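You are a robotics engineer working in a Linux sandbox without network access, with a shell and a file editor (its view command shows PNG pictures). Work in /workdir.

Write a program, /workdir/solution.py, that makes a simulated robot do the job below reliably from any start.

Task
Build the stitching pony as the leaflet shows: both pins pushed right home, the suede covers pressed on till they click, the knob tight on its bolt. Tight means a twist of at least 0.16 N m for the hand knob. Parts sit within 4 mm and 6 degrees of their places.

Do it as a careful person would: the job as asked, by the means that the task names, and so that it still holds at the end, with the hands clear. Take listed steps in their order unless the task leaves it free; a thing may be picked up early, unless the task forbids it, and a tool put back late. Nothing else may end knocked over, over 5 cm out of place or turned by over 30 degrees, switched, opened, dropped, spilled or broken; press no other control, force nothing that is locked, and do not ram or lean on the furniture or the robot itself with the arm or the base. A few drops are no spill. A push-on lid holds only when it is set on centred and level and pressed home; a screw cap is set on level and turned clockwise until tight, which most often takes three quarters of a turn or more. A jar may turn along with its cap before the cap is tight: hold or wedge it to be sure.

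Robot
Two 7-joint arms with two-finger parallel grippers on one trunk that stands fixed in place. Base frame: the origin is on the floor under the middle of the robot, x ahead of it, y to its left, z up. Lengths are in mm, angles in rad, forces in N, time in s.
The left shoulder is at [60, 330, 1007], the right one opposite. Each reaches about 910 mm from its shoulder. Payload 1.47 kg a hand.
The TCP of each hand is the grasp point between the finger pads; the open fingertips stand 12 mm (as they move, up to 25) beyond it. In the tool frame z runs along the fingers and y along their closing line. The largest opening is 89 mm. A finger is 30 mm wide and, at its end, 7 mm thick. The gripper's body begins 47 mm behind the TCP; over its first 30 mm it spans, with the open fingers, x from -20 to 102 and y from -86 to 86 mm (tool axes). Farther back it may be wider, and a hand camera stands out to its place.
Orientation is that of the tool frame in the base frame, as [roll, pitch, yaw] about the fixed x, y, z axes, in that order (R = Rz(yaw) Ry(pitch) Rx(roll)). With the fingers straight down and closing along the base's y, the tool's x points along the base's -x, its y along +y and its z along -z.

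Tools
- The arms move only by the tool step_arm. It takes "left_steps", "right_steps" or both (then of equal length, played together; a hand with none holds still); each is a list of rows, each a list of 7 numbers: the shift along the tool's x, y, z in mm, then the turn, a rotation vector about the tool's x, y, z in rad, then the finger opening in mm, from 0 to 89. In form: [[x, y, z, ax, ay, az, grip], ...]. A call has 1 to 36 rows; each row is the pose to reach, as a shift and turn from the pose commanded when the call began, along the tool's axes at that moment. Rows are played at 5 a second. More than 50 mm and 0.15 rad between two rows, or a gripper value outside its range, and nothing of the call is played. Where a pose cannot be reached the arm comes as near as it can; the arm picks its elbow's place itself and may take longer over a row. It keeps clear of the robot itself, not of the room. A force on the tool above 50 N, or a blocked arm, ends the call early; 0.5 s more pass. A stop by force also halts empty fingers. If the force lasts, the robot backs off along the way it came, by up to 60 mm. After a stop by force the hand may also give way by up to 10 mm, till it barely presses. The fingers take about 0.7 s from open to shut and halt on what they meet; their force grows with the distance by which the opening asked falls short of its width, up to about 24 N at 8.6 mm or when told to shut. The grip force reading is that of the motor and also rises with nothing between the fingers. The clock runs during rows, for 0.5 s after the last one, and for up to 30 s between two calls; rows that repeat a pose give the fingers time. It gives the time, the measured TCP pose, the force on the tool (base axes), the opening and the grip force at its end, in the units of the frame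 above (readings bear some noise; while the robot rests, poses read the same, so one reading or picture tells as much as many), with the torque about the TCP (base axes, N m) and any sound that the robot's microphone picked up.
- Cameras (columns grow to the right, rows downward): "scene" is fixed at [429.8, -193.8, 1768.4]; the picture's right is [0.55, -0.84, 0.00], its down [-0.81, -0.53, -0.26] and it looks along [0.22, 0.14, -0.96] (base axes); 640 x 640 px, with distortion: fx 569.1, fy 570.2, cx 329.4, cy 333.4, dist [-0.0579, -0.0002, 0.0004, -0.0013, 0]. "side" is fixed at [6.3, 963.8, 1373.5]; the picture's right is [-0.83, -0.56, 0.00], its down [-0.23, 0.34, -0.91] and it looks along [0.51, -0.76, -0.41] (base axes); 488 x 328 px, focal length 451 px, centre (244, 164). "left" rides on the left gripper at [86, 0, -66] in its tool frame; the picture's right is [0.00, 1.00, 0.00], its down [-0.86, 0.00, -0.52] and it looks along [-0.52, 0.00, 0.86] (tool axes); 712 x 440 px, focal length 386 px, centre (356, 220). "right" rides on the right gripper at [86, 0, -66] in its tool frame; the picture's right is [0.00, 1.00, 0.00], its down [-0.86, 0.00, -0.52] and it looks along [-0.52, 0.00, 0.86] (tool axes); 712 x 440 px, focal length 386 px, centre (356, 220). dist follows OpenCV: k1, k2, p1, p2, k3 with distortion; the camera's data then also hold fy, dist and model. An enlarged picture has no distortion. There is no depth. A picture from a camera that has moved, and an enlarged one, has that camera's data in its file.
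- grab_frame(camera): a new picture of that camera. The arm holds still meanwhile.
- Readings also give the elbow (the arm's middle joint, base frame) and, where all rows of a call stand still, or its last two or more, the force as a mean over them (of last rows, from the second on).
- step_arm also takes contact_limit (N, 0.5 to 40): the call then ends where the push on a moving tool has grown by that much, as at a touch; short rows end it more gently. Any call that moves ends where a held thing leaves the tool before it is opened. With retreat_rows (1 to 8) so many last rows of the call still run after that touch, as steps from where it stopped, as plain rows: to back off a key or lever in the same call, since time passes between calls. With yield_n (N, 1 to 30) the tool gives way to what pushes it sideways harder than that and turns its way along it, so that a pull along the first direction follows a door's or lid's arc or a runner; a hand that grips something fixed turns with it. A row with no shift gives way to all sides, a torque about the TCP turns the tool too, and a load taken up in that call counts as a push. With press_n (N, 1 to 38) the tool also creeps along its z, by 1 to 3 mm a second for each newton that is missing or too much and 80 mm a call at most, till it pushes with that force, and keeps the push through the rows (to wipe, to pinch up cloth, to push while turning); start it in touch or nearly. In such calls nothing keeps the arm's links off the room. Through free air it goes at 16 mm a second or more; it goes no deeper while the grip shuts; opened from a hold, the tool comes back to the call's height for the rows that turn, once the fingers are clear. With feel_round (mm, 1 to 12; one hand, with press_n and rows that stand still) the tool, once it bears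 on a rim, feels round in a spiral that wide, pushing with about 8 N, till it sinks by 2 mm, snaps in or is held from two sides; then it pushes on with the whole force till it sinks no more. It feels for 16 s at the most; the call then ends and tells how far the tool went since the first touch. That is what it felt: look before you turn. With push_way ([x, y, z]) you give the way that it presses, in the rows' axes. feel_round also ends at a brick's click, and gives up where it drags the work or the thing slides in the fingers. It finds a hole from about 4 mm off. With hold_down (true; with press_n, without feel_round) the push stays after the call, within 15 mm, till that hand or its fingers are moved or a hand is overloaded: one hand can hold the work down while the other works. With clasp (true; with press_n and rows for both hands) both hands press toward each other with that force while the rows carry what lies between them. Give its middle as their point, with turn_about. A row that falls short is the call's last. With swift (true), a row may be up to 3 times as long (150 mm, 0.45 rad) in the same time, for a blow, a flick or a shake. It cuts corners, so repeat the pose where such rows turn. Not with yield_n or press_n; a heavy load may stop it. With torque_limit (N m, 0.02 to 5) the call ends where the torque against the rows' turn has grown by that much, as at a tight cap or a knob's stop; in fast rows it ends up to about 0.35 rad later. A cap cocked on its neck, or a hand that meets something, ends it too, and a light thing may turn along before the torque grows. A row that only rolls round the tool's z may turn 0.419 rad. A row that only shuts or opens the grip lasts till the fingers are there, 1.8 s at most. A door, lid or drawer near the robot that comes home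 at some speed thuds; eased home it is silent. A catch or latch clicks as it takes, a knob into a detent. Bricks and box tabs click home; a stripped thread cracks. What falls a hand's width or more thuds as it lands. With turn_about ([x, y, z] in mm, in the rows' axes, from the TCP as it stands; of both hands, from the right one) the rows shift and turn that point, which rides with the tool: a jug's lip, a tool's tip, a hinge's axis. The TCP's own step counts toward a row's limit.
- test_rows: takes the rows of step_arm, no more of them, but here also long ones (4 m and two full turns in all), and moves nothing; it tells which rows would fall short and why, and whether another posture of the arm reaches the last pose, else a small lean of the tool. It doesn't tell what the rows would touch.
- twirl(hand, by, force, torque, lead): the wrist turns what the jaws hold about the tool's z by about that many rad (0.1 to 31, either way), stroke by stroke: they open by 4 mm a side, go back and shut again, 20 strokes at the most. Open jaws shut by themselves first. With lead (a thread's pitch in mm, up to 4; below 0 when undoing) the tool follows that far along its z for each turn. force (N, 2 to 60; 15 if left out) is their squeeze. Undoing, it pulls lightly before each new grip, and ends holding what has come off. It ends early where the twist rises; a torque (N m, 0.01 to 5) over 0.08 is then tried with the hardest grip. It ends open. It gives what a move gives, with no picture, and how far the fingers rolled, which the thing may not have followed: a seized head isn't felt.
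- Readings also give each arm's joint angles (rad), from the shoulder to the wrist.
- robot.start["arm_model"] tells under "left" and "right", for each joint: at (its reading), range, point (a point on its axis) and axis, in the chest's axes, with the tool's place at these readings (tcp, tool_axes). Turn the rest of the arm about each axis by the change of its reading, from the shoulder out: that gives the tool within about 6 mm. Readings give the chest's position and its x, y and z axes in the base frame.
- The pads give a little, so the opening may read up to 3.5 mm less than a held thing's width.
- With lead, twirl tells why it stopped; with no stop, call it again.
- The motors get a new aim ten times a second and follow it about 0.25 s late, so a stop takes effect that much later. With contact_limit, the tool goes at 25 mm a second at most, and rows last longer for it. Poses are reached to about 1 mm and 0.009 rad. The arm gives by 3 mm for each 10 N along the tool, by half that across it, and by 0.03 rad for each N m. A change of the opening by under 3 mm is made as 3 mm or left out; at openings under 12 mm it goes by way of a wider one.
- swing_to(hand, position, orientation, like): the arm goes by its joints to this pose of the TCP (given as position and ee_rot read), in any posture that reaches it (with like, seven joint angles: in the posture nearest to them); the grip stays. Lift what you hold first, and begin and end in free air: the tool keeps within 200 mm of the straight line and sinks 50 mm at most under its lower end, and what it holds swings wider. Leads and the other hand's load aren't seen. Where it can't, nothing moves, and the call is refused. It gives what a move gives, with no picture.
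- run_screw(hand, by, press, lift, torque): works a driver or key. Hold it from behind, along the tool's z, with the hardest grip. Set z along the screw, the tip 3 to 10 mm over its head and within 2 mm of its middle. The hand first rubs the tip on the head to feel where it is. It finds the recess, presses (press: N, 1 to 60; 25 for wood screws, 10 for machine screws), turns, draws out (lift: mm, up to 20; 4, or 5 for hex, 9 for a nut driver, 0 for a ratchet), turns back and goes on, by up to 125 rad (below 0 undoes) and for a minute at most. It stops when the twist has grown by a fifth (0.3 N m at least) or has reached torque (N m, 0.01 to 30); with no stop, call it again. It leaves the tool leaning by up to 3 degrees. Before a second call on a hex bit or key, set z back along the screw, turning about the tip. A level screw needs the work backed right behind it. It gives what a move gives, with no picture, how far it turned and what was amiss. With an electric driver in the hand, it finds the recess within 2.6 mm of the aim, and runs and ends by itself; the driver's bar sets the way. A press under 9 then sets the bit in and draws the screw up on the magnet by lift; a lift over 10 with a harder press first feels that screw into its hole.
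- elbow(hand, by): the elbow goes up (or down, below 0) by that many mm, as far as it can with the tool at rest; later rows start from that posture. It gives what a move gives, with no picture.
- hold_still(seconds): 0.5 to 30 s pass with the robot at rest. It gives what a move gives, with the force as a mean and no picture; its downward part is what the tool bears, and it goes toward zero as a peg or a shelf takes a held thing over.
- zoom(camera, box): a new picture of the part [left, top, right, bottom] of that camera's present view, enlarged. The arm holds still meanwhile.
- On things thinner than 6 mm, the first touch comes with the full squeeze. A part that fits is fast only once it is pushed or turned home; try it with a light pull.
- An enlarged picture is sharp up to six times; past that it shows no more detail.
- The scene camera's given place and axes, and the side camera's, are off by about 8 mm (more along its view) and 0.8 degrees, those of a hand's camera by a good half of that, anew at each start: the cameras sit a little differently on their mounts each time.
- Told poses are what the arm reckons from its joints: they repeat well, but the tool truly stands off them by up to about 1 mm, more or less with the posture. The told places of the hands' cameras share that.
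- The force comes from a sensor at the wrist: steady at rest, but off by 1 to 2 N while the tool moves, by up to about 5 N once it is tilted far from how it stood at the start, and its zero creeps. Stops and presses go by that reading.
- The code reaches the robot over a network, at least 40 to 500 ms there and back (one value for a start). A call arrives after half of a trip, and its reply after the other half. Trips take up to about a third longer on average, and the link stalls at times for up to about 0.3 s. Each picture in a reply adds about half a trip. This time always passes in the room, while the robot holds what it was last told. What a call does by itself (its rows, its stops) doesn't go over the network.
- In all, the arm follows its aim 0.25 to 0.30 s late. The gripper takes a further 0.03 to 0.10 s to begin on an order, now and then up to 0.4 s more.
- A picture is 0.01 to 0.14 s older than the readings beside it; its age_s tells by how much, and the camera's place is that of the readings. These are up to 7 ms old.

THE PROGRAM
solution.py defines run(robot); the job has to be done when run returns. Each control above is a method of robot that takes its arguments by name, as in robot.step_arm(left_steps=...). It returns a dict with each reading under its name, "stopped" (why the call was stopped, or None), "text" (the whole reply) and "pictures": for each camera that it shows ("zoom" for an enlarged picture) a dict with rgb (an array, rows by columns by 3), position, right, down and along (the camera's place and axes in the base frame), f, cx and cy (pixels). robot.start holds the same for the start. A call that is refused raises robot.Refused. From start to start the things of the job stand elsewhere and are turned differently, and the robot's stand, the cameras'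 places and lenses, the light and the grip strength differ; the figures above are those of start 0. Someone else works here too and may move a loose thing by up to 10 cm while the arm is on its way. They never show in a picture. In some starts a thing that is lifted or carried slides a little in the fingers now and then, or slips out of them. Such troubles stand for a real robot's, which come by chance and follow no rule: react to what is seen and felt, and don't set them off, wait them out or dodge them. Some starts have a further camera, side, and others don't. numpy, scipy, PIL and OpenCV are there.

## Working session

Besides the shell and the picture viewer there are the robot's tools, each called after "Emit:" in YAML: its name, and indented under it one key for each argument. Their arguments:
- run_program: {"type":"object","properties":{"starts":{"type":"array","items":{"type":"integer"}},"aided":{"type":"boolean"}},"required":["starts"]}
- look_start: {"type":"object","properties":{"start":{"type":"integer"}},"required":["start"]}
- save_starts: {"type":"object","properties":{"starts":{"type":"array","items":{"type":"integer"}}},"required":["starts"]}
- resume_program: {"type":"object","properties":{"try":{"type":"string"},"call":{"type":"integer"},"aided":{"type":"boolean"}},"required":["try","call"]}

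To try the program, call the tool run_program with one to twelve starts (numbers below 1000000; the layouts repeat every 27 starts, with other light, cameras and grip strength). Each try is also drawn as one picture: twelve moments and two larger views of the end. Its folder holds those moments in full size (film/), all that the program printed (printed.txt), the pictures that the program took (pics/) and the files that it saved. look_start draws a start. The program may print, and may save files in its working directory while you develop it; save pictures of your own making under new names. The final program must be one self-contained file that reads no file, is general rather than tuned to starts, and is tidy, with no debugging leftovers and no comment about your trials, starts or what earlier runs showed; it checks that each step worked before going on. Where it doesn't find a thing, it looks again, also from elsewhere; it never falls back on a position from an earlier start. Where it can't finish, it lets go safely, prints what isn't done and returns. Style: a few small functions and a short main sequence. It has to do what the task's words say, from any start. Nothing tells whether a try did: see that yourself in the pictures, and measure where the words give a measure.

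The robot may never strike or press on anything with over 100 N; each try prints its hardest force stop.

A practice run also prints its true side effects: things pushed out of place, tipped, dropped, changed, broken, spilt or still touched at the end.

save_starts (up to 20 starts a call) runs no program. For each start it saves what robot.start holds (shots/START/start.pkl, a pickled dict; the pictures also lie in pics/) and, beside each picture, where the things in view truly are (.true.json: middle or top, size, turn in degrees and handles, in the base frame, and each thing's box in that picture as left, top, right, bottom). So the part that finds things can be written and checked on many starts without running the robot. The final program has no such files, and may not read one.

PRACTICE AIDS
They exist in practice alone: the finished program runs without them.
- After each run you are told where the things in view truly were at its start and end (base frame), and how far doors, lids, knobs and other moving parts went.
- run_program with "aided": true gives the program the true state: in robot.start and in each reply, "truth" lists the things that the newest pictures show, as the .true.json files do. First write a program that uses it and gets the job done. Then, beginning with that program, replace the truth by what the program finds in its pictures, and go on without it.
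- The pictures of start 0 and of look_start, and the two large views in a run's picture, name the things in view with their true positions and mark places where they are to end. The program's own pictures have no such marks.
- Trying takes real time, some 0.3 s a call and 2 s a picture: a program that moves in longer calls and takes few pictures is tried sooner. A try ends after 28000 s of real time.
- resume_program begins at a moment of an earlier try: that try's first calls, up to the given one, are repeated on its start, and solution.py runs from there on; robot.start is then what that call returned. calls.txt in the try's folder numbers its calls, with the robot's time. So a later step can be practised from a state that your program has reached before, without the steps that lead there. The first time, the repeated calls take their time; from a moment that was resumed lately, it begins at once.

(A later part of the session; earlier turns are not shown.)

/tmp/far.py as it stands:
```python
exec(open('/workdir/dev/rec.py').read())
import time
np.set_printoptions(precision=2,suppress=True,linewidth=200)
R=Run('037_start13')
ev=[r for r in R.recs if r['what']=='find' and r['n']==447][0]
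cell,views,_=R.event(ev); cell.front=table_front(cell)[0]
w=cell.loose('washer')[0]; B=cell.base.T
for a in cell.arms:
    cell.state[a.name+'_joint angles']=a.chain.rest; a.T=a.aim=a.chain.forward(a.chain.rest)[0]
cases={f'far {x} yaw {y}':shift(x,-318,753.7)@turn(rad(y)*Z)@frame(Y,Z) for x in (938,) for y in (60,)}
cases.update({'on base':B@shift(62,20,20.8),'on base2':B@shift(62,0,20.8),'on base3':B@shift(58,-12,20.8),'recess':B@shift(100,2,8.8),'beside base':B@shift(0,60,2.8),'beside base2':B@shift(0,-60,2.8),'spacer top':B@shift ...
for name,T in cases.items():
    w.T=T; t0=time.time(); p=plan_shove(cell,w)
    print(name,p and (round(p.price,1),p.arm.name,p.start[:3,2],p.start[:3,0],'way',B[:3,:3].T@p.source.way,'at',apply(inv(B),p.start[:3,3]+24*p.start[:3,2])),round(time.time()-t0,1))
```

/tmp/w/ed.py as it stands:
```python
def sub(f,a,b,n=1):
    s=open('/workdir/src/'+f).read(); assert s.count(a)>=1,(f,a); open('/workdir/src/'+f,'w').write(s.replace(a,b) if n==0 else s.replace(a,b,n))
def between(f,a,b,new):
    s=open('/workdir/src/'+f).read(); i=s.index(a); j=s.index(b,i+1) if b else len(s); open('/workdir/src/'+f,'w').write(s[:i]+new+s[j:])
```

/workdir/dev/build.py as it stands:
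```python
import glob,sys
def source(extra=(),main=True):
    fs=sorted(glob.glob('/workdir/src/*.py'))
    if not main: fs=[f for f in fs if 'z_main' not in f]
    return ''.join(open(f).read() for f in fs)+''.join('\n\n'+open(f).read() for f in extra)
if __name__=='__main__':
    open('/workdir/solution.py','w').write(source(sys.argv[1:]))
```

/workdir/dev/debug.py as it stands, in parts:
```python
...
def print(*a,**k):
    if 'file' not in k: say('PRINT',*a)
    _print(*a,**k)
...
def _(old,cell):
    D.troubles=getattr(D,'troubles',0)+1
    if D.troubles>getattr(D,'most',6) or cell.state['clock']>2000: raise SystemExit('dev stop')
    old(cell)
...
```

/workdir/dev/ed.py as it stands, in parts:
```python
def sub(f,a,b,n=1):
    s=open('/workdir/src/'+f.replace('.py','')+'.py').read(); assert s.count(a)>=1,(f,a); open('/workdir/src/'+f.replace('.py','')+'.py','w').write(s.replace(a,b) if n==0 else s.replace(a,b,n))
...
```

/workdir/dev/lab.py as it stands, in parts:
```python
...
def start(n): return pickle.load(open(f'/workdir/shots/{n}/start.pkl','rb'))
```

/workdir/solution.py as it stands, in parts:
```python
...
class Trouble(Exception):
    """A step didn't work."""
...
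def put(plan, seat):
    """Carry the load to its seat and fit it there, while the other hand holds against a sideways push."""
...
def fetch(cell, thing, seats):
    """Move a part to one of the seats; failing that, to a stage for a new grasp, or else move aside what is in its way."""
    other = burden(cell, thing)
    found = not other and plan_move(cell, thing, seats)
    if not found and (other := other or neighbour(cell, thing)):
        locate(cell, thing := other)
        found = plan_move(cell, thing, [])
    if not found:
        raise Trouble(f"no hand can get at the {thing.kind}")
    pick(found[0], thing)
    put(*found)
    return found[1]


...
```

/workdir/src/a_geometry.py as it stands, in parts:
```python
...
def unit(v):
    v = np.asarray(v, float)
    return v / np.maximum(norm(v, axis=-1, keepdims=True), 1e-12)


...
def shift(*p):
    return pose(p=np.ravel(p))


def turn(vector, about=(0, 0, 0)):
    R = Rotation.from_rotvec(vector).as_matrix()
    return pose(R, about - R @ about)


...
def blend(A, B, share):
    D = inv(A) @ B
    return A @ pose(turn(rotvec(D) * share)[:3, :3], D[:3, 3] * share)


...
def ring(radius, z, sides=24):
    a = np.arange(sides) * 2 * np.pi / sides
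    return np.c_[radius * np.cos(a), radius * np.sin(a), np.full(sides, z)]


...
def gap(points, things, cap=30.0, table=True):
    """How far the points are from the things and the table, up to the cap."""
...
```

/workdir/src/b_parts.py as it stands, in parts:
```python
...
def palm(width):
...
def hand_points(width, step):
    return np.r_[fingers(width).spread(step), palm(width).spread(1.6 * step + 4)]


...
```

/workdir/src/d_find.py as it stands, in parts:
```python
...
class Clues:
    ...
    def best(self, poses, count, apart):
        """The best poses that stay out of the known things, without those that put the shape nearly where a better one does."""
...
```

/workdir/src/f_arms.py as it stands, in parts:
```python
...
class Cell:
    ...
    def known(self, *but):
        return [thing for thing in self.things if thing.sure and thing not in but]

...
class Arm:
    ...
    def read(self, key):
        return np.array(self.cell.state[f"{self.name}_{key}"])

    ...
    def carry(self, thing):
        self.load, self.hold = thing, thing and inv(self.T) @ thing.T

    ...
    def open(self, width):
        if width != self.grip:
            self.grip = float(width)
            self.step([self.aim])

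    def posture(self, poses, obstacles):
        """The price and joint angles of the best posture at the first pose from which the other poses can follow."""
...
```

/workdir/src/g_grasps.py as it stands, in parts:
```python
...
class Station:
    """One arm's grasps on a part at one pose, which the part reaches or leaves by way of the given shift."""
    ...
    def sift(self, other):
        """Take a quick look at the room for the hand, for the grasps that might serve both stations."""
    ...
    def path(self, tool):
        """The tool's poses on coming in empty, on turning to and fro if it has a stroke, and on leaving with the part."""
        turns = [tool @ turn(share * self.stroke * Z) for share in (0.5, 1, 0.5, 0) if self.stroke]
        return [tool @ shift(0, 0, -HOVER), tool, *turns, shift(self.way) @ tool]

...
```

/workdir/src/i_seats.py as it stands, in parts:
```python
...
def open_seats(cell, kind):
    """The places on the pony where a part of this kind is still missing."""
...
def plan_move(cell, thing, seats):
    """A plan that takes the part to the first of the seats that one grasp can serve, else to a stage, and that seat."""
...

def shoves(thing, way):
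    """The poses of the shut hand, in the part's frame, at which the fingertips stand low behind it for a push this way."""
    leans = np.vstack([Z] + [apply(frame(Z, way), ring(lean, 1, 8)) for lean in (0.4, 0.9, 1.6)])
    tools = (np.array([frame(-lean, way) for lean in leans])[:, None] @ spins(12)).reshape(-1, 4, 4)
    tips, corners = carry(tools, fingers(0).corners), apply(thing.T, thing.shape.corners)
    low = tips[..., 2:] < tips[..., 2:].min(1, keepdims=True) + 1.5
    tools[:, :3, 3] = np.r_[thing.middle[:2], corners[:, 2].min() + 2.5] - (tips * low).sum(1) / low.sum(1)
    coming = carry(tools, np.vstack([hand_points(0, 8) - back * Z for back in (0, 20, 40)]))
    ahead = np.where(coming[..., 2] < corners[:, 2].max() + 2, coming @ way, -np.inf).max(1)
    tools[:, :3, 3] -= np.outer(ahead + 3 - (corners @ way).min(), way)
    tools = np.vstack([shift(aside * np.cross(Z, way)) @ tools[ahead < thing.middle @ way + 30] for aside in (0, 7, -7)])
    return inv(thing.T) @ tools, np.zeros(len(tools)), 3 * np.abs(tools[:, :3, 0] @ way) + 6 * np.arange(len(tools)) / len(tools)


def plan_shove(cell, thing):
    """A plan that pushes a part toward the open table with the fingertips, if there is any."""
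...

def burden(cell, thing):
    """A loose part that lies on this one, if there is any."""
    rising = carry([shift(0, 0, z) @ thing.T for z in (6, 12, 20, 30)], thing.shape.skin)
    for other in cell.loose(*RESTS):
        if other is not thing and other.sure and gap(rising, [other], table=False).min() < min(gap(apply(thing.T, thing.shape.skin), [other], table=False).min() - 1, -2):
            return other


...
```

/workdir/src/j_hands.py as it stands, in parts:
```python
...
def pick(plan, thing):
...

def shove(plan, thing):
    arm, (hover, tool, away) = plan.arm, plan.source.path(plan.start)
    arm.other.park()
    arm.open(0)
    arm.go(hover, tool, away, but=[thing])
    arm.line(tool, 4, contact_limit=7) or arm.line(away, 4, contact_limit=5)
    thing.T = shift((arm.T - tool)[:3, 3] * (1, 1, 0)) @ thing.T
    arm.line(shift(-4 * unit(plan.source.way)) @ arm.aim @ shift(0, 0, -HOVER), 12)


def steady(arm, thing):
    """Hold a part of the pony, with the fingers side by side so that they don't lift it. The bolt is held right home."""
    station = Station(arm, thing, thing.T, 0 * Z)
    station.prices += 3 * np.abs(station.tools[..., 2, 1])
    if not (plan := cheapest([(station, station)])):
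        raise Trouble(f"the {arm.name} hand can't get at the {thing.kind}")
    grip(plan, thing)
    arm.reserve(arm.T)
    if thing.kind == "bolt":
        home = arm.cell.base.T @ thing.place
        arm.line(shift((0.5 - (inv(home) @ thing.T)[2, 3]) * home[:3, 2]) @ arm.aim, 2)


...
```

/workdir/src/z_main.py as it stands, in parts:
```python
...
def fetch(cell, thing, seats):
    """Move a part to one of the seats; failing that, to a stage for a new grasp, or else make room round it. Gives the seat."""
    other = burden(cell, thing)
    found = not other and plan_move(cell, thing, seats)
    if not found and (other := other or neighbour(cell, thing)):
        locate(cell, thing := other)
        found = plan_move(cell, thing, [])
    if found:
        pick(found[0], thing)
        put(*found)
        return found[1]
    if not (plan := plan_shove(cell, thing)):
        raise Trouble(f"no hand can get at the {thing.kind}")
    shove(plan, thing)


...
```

```bash
cd /workdir; export OMP_NUM_THREADS=1 OPENBLAS_NUM_THREADS=1; cat > /tmp/far2.py <<'EOF'
exec(open('/tmp/far.py').read().split("for name,T in cases")[0])
for name,T in cases.items():
    w.T=T; others=cell.known(w); print(name, w.middle)
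    for way in ring(55,0,12):
        track = carry([shift(share * way + 2 * Z) @ w.T for share in (0.1, 0.3, 0.6, 1)], w.shape.skin)
        g=gap(track, others).min()
        if g>-1.5 and track[-1,:,0].min()>cell.front:
            out=[]
            for arm in cell.arms:
                ch=shoves(w,unit(way)); st=Station(arm,w,w.T,way,ch); st.prices[1:]=np.inf
                a=np.isfinite(st.prices[0]).sum(); st.sift(st); b=np.isfinite(st.prices[0]).sum()
                idx=np.argsort(st.prices[0])[:min(b,25)]
                c=sum(np.isfinite(st.best(k)[0]) for k in idx)
                out.append((len(ch[0]),a,b,c))
            print('   way',(B[:3,:3].T@way).round(0),out)
EOF
python3 /tmp/far2.py 2>&1 | sed 's/np.int64//g'
```

```text
far 938 yaw 60 [ 938.  -318.   753.7]
   way [ 0. 55.  0.] [(633, (0), (0), 0), (633, (57), (9), (0))]
   way [-27.  48.   0.] [(633, (0), (0), 0), (633, (88), (14), (0))]
   way [-47.  28.   0.] [(633, (0), (0), 0), (633, (36), (5), (0))]
   way [-55.   0.   0.] [(633, (0), (0), 0), (633, (2), (0), 0)]
   way [-48. -27.   0.] [(633, (0), (0), 0), (633, (0), (0), 0)]
   way [-28. -47.   0.] [(633, (0), (0), 0), (633, (0), (0), 0)]
   way [ -0. -55.  -0.] [(633, (0), (0), 0), (633, (0), (0), 0)]
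   way [ 27. -48.  -0.] [(633, (0), (0), 0), (633, (0), (0), 0)]
   way [ 47. -28.  -0.] [(633, (0), (0), 0), (633, (0), (0), 0)]
   way [55. -0. -0.] [(633, (0), (0), 0), (633, (2), (0), 0)]
   way [48. 27. -0.] [(633, (0), (0), 0), (633, (30), (3), (0))]
   way [28. 47. -0.] [(633, (0), (0), 0), (633, (59), (10), (0))]
on base [536.39 -62.7  761.39]
   way [ 0. 55.  0.] [(819, (636), (5), (0)), (819, (764), (5), (0))]
   way [ -0. -55.  -0.] [(819, (553), (89), (0)), (819, (652), (108), (0))]
   way [ 27. -48.  -0.] [(819, (572), (12), (0)), (819, (648), (13), (0))]
   way [ 47. -28.  -0.] [(819, (616), (0), 0), (819, (648), (0), 0)]
   way [55. -0. -0.] [(819, (633), (0), 0), (819, (663), (0), 0)]
   way [48. 27. -0.] [(819, (663), (0), 0), (819, (687), (0), 0)]
   way [28. 47. -0.] [(819, (669), (0), 0), (819, (736), (0), 0)]
on base2 [516.39 -62.88 761.39]
   way [ 0. 55.  0.] [(819, (649), (5), (0)), (819, (765), (7), (0))]
   way [ -0. -55.  -0.] [(819, (581), (10), (0)), (819, (681), (23), (0))]
   way [ 27. -48.  -0.] [(819, (621), (0), 0), (819, (666), (0), 0)]
   way [ 47. -28.  -0.] [(819, (628), (0), 0), (819, (682), (0), 0)]
   way [55. -0. -0.] [(819, (649), (0), 0), (819, (704), (0), 0)]
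   way [48. 27. -0.] [(819, (690), (0), 0), (819, (711), (0), 0)]
   way [28. 47. -0.] [(819, (681), (0), 0), (819, (753), (0), 0)]
on base3 [504.35 -58.99 761.38]
   way [ 0. 55.  0.] [(819, (676), (9), (0)), (819, (765), (13), (0))]
   way [ -0. -55.  -0.] [(819, (598), (1), (0)), (819, (699), (4), (0))]
   way [ 27. -48.  -0.] [(819, (632), (0), 0), (819, (666), (0), 0)]
   way [ 47. -28.  -0.] [(819, (648), (0), 0), (819, (705), (0), 0)]
   way [55. -0. -0.] [(819, (667), (0), 0), (819, (719), (0), 0)]
   way [48. 27. -0.] [(819, (696), (0), 0), (819, (733), (0), 0)]
   way [28. 47. -0.] [(819, (681), (0), 0), (819, (753), (0), 0)]
recess [ 518.72 -100.88  749.44]
beside base [575.84  -0.38 743.3 ]
   way [ 0. 55.  0.] [(819, (629), (0), 0), (819, (630), (0), 0)]
   way [-27.  48.   0.] [(819, (619), (0), 0), (819, (603), (0), 0)]
   way [-47.  28.   0.] [(819, (589), (0), 0), (819, (633), (0), 0)]
   way [-55.   0.   0.] [(819, (554), (13), (0)), (819, (627), (19), (0))]
   way [55. -0. -0.] [(819, (627), (18), (0)), (819, (555), (12), (0))]
   way [48. 27. -0.] [(819, (633), (0), 0), (819, (589), (0), 0)]
   way [28. 47. -0.] [(819, (603), (0), 0), (819, (619), (0), 0)]
beside base2 [455.84  -1.44 743.31]
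   way [-55.   0.   0.] [(819, (672), (24), (6)), (819, (728), (25), (6))]
   way [55. -0. -0.] [(819, (726), (22), (6)), (819, (680), (22), (6))]
spacer top [515.84  -0.81 817.31]
   way [ 0. 55.  0.] [(819, (740), (5), (0)), (819, (742), (5), (0))]
   way [ -0. -55.  -0.] [(819, (645), (0), 0), (819, (645), (1), (0))]
```

```bash
cd /workdir; export OMP_NUM_THREADS=1 OPENBLAS_NUM_THREADS=1; cat > /tmp/far3.py <<'EOF'
exec(open('/tmp/far.py').read().split("for name,T in cases")[0])
for name,T in cases.items():
    w.T=T; others=cell.known(w); print(name, w.middle)
    for way in ring(55,0,12):
        track = carry([shift(share * way + 2 * Z) @ w.T for share in (0.1, 0.3, 0.6, 1)], w.shape.skin)
        g=gap(track, others).min()
        if g>-1.5 and track[-1,:,0].min()>cell.front:
            for arm in [cell.right]:
                ch=shoves(w,unit(way)); st=Station(arm,w,w.T,way,ch); st.prices[1:]=np.inf
                st.sift(st); b=np.isfinite(st.prices[0]).sum()
                for k in np.argsort(st.prices[0]+st.merits)[:min(b,3)]:
                    hover,tool,away=path=st.path(st.tools[0,k])
                    f=lambda Ts,P: round(gap(carry(Ts,P),st.obstacles).min(),1)
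                    print('   way',(B[:3,:3].T@way).round(0),'z',B[:3,:3].T@tool[:3,2],f([blend(tool,hover,k) for k in (0,.15,.4,1)],hand_points(13,4)),f([blend(tool,away,k) for k in (0,.2,.5,1)],hand_points(0,4)),f([hover,tool,away],palm(13).skin),arm.posture(path,st.obstacles)[0])
EOF
python3 /tmp/far3.py 2>&1 | sed 's/np.int64//g'
```

```text
far 938 yaw 60 [ 938.  -318.   753.7]
   way [ 0. 55.  0.] z [ 0.01  0.85 -0.53] 1.8 2.2 19.5 inf
   way [ 0. 55.  0.] z [ 0.    0.67 -0.74] 1.5 2.1 30.0 inf
   way [ 0. 55.  0.] z [ 0.    0.67 -0.74] 1.5 2.1 8.2 inf
   way [-27.  48.   0.] z [ 0.23  0.82 -0.53] 1.5 2.0 18.9 inf
   way [-27.  48.   0.] z [-0.42  0.74 -0.53] 1.8 2.2 19.5 inf
   way [-27.  48.   0.] z [ 0.23  0.82 -0.53] 1.5 2.0 18.9 inf
   way [-47.  28.   0.] z [-0.21  0.82 -0.53] 1.5 2.0 18.9 inf
   way [-47.  28.   0.] z [-0.21  0.82 -0.53] 1.5 2.0 18.9 inf
   way [-47.  28.   0.] z [-0.21  0.82 -0.53] 1.5 2.0 18.9 inf
   way [48. 27. -0.] z [ 0.23  0.82 -0.53] 1.5 2.0 18.9 inf
   way [48. 27. -0.] z [ 0.23  0.82 -0.53] 1.5 2.0 18.9 inf
   way [48. 27. -0.] z [ 0.23  0.82 -0.53] 1.5 2.0 18.9 inf
   way [28. 47. -0.] z [-0.21  0.82 -0.53] 1.5 2.0 18.9 inf
   way [28. 47. -0.] z [ 0.43  0.73 -0.53] 1.8 2.2 19.5 inf
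   way [28. 47. -0.] z [-0.21  0.82 -0.53] 1.5 2.0 18.9 inf
on base [536.39 -62.7  761.39]
   way [ 0. 55.  0.] z [ 0.01  0.85 -0.53] -8.3 -7.7 -7.1 0.76810019181174
   way [ 0. 55.  0.] z [ 0.01  0.85 -0.53] -7.5 -7.9 -7.9 0.8544210291034211
   way [ 0. 55.  0.] z [-0.59  0.6  -0.53] -7.3 -4.1 4.4 0.7907725908197472
   way [ -0. -55.  -0.] z [-0.  0. -1.] -2.1 -8.2 -7.5 inf
   way [ -0. -55.  -0.] z [-0.   -0.37 -0.93] 2.6 -7.5 -6.1 inf
   way [ -0. -55.  -0.] z [-0.   -0.37 -0.93] 2.6 -7.7 -7.7 inf
   way [ 27. -48.  -0.] z [-0.  0. -1.] -10.1 -9.7 -9.1 inf
   way [ 27. -48.  -0.] z [-0.1  -0.36 -0.93] 1.2 1.8 1.8 0.5621040523764772
   way [ 27. -48.  -0.] z [-0.1  -0.36 -0.93] 1.2 1.4 1.4 0.804105839089905
on base2 [516.39 -62.88 761.39]
   way [ 0. 55.  0.] z [-0.  0. -1.] -5.7 -7.9 -7.6 2.1943562998974273
   way [ 0. 55.  0.] z [ 0.    0.67 -0.74] -7.4 -7.7 -7.3 0.7684027529735561
   way [ 0. 55.  0.] z [-0.  0. -1.] -7.3 -8.1 -7.9 1.7000946400814494
   way [ -0. -55.  -0.] z [-0.  0. -1.] -9.6 -7.9 -8.1 inf
   way [ -0. -55.  -0.] z [-0.  0. -1.] -8.1 -7.6 -8.1 1.7133689003502797
   way [ -0. -55.  -0.] z [-0.67  0.01 -0.74] 1.5 -7.5 12.2 0.3771438812833037
on base3 [504.35 -58.99 761.38]
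   way [ 0. 55.  0.] z [-0.85  0.01 -0.53] -3.7 -7.8 28.3 0.5893062973277501
   way [ 0. 55.  0.] z [-0.  0. -1.] -6.4 -9.5 -7.7 1.7669955354292175
   way [ 0. 55.  0.] z [-0.  0. -1.] -9.5 -9.6 -9.6 2.334300280865155
   way [ -0. -55.  -0.] z [-0.67  0.01 -0.74] -3.6 -7.4 8.3 0.4144913789640758
   way [ -0. -55.  -0.] z [-0.67  0.01 -0.74] -3.4 -7.3 16.0 0.24657825917156492
   way [ -0. -55.  -0.] z [-0.85  0.01 -0.53] -3.7 -7.8 28.3 0.6083910396190372
recess [ 518.72 -100.88  749.44]
beside base [575.84  -0.38 743.3 ]
   way [-55.   0.   0.] z [-0.67  0.01 -0.74] -4.6 -7.8 -8.1 0.5584500739865146
   way [-55.   0.   0.] z [-0.67  0.01 -0.74] -4.6 -7.7 -7.8 0.5351253410670271
   way [-55.   0.   0.] z [-0.85  0.01 -0.53] -4.6 -7.5 -7.2 0.40722138743468667
   way [55. -0. -0.] z [-0.  0. -1.] -3.5 -7.0 -4.2 inf
   way [55. -0. -0.] z [-0.  0. -1.] -10.2 -7.9 -10.2 inf
   way [55. -0. -0.] z [-0.  0. -1.] -8.3 -7.9 -8.3 inf
beside base2 [455.84  -1.44 743.31]
   way [-55.   0.   0.] z [-0.  0. -1.] -9.8 -7.6 -9.8 inf
   way [-55.   0.   0.] z [-0.  0. -1.] -7.8 -7.7 -7.8 inf
   way [-55.   0.   0.] z [ 0.01  0.85 -0.53] 1.1 1.2 20.0 1.2806661561727668
   way [55. -0. -0.] z [ 0.67 -0.01 -0.74] -4.6 -7.9 -7.8 1.9779058271218282
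   way [55. -0. -0.] z [ 0.67 -0.01 -0.74] -4.6 -7.6 -8.0 3.240905656230867
   way [55. -0. -0.] z [ 0.01  0.85 -0.53] 0.7 1.3 20.0 1.2165535325469692
spacer top [515.84  -0.81 817.31]
   way [ 0. 55.  0.] z [ 0.01  0.85 -0.53] -2.7 -7.1 -7.1 0.7248723592507395
   way [ 0. 55.  0.] z [ 0.01  0.85 -0.53] -2.7 -6.8 -7.6 0.5997951947183466
   way [ 0. 55.  0.] z [ 0.    0.67 -0.74] -3.0 -8.9 -8.9 0.9771018524866524
   way [ -0. -55.  -0.] z [-0.61 -0.59 -0.53] -4.2 -8.0 -6.6 0.5061606699012264
```

```bash
cd /workdir; export OMP_NUM_THREADS=1 OPENBLAS_NUM_THREADS=1; cat > /tmp/far4.py <<'EOF'
exec(open('/tmp/far.py').read().split("for name,T in cases")[0])
cases.update({'on base 75,25':B@shift(75,28,20.8),'on base -75':B@shift(-75,0,20.8),'on base 120,30':B@shift(122,30,20.8),'lean recess':B@shift(92,0,14.8)@turn(0.45*Y)})
for name,T in cases.items():
    w.T=T; t0=time.time(); seats=open_seats(cell,'washer'); p=plan_move(cell,w,seats)
    print(name,p and (round(p[0].price,1),p[0].arm.name,p[0].width,p[0].start[:3,2],p[1] in seats),round(time.time()-t0,1))
EOF
python3 /tmp/far4.py 2>&1 | sed 's/np.int64//g'
```

```text
far 938 yaw 60 None 7.8
on base None 7.5
on base2 None 6.3
on base3 (np.float64(12.2), 'right', np.float64(27.4), array([-0.01,  0.87, -0.5 ]), True) 0.3
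recess None 4.1
beside base None 5.5
beside base2 (np.float64(11.5), 'right', np.float64(27.4), array([ 0.85,  0.16, -0.5 ]), True) 0.5
spacer top None 7.6
on base 75,25 (np.float64(9.8), 'right', np.float64(27.4), array([-0.  ,  0.5 , -0.87]), True) 1.0
on base -75 (np.float64(11.7), 'right', np.float64(27.4), array([ 0.46, -0.54, -0.71]), True) 0.8
on base 120,30 (np.float64(10.8), 'right', np.float64(27.4), array([-0., -0., -1.]), True) 2.3
lean recess None 6.6
```

```bash
cd /workdir; cp -r src dev/old/src_shove; cat dev/ed.py; python3 - <<'EOF'
exec(open('/workdir/dev/ed.py').read())
import re
s=open('/workdir/src/i_seats.py').read()
a=s.index('def shoves('); b=s.index('def burden(')
open('/workdir/src/i_seats.py','w').write(s[:a]+s[b:])
s=open('/workdir/src/j_hands.py').read()
a=s.index('def shove('); b=s.index('def steady(')
open('/workdir/src/j_hands.py','w').write(s[:a]+s[b:])
sub('z_main','''    if found:
        pick(found[0], thing)
        put(*found)
        return found[1]
    if not (plan := plan_shove(cell, thing)):
        raise Trouble(f"no hand can get at the {thing.kind}")
    shove(plan, thing)
''','''    if not found:
        raise Trouble(f"no hand can get at the {thing.kind}")
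    pick(found[0], thing)
    put(*found)
    return found[1]
''')
EOF
diff -r dev/old/src_1230 src; sed -i "s/getattr(D,'most',6) or cell.state\['clock'\]>2000/getattr(D,'most',14) or cell.state['clock']>3000/" dev/debug.py; python3 dev/build.py dev/debug.py; python3 -m pyflakes solution.py 2>/dev/null | head
```

```text
def sub(f,a,b,n=1):
    s=open('/workdir/src/'+f.replace('.py','')+'.py').read(); assert s.count(a)>=1,(f,a); open('/workdir/src/'+f.replace('.py','')+'.py','w').write(s.replace(a,b) if n==0 else s.replace(a,b,n))
def between(f,a,b,new):
    s=open('/workdir/src/'+f.replace('.py','')+'.py').read(); i=s.index(a); j=s.index(b,i+1) if b else len(s); open('/workdir/src/'+f.replace('.py','')+'.py','w').write(s[:i]+new+s[j:])
diff -r dev/old/src_1230/d_find.py src/d_find.py
205a206,215
> def coloured(thing, views, others):
>     """Whether the pictures show a part's colour where it is thought to be."""
>     points, odds = apply(thing.T, sketches(thing.kind)[0, :3, 64:].T), [np.zeros(1)]
>     for view in views:
>         pixels, depth = view.project(points)
>         u, v = (pixels[view.covers(pixels) & (depth > 20) & in_sight(points, view.eye, [*others, *view.blockers])] / 2).astype(int).T
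>         odds.append(colour_map(view, thing.kind)[v, u] / 255)
>     return thing.kind not in RESTS or np.concatenate(odds).mean() > 0.12
> 
> 
214a225
>         found = [thing for thing in found if coloured(thing, views, known)] or found
220c231
<         found = [thing]
---
>         found, share = [thing], share * coloured(thing, views, known)
diff -r dev/old/src_1230/f_arms.py src/f_arms.py
141c141
<         """Move straight to the pose, by so many mm a row."""
---
>         """Move straight to the pose, by so many mm a row, but only as far as the wrist stays clear."""
144c144,149
<         return self.play([blend(self.aim, T, (k + 1) / count) for k in range(count)], **options)
---
>         poses = np.array([blend(self.aim, T, k / count) for k in range(count + 1)])
>         wrist = carry(poses @ inv(self.aim), self.chain.forward(self.joints)[1][6:])
>         room = (gap(wrist, self.cell.known(self.load), 70) - Chain.RADII[6:]).min(1)
>         free = poses[np.minimum.accumulate(room) >= min(room[0] - 0.5, 1)][1:]
>         stopped = self.play(free, **options) if len(free) else None
>         return stopped or ("the wrist has no room" if len(free) < count else None)
diff -r dev/old/src_1230/h_look.py src/h_look.py
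44a45,53
> def tile_views(cell):
>     """All that the fixed camera sees of the table, piece by piece."""
>     front, middle = table_front(cell)
>     spots = box(front + np.array([130, 430]), middle + np.array([-480, -160, 160, 480]), (TABLE,))
>     for arm in cell.arms:
>         arm.park()
>     return [cell.picture(spot, 230) for spot in spots if cell.scene.covers(cell.scene.project(spot)[0], -20)]
> 
> 
123,124c132,133
<     for scope in range(not thing.sure, 4):
<         if scope:
---
>     for wider in [None] * thing.sure + [high_views, tile_views, table_views]:
>         if wider:
126c135
<             found, share = search(high_views(cell, thing), around(thing.middle, 220), 3) if scope == 1 else search(table_views(cell), WORKTOP, 3)
---
>             found, share = search(wider(cell, thing), around(thing.middle, 220), 3) if wider is high_views else search(wider(cell), WORKTOP, 3)
diff -r dev/old/src_1230/i_seats.py src/i_seats.py
50c50,51
<         return shift(apply(self.host.T @ inv(self.carrier.T @ self.host.place), self.mouth(T)) - self.mouth(T)) @ T
---
>         off = apply(self.host.T @ inv(self.carrier.T @ self.host.place), self.mouth(T)) - self.mouth(T)
>         return shift(off - (off @ self.axis) * self.axis) @ T
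diff -r dev/old/src_1230/j_hands.py src/j_hands.py
23c23
<     """Measure how the load sits between the fingers: about as it did, unless the pictures clearly show that it has slid."""
---
>     """Measure how the load sits between the fingers: about as it did, unless its own camera and all views together clearly show that it has slid."""
32c32,34
<     thing.T = (slid if possible and slid.evidence > kept.evidence + (8 if len(views) > 1 else 30) else kept).thing.T
---
>     own = [(confirmed(match.thing, views[:1], others) - 0.45).sum() for match in (kept, slid)]
>     clear = min(slid.evidence - kept.evidence, own[1] - own[0]) > (8 if len(views) > 1 else 30)
>     thing.T = (slid if possible and clear else kept).thing.T
49c51
<         slides = [host.T @ shift(-by * Z) for by in (4, 8, 12) if host.kind == "bolt" and arm.other.span is None]
---
>         slides = [host.T @ shift(-by * Z) for by in (2, 5, 8, 12) if host.kind == "bolt" and arm.other.span is None]
diff -r dev/old/src_1230/k_fitting.py src/k_fitting.py
6c6
< TWISTS = rad([0, 5, -5, 10, -10, 15, -15, 20, -20, 25, -25, 30, -30])
---
> TWISTS = rad([0, 4, -4, 0, 8, -8, 12, -12, 17, -17, 22, -22, 0])
18a19,26
> def wiggle(arm, tool, axis):
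>     """Circle outward and back round the tool pose, so that a close fit that bears on its rim finds the hole."""
>     shares = np.linspace(-1, 1, 72)
>     spiral = 2.5 * (1 - np.abs(shares))[:, None] * np.c_[np.cos(28 * shares), np.sin(28 * shares), 0 * shares]
>     arm.line(tool, 2)
>     arm.play([shift(point) @ tool for point in apply(frame(axis, X), spiral)])
> 
> 
58a67,68
>         if deep and seat.steady:
>             wiggle(arm, shift((2 - short) * seat.axis) @ tool, seat.axis)
diff -r dev/old/src_1230/z_main.py src/z_main.py
40c40
<     """Move a part to one of the seats; failing that, to a stage for a new grasp, or else move aside what is in its way."""
---
>     """Move a part to one of the seats; failing that, to a stage for a new grasp, or else make room round it. Gives the seat."""
```

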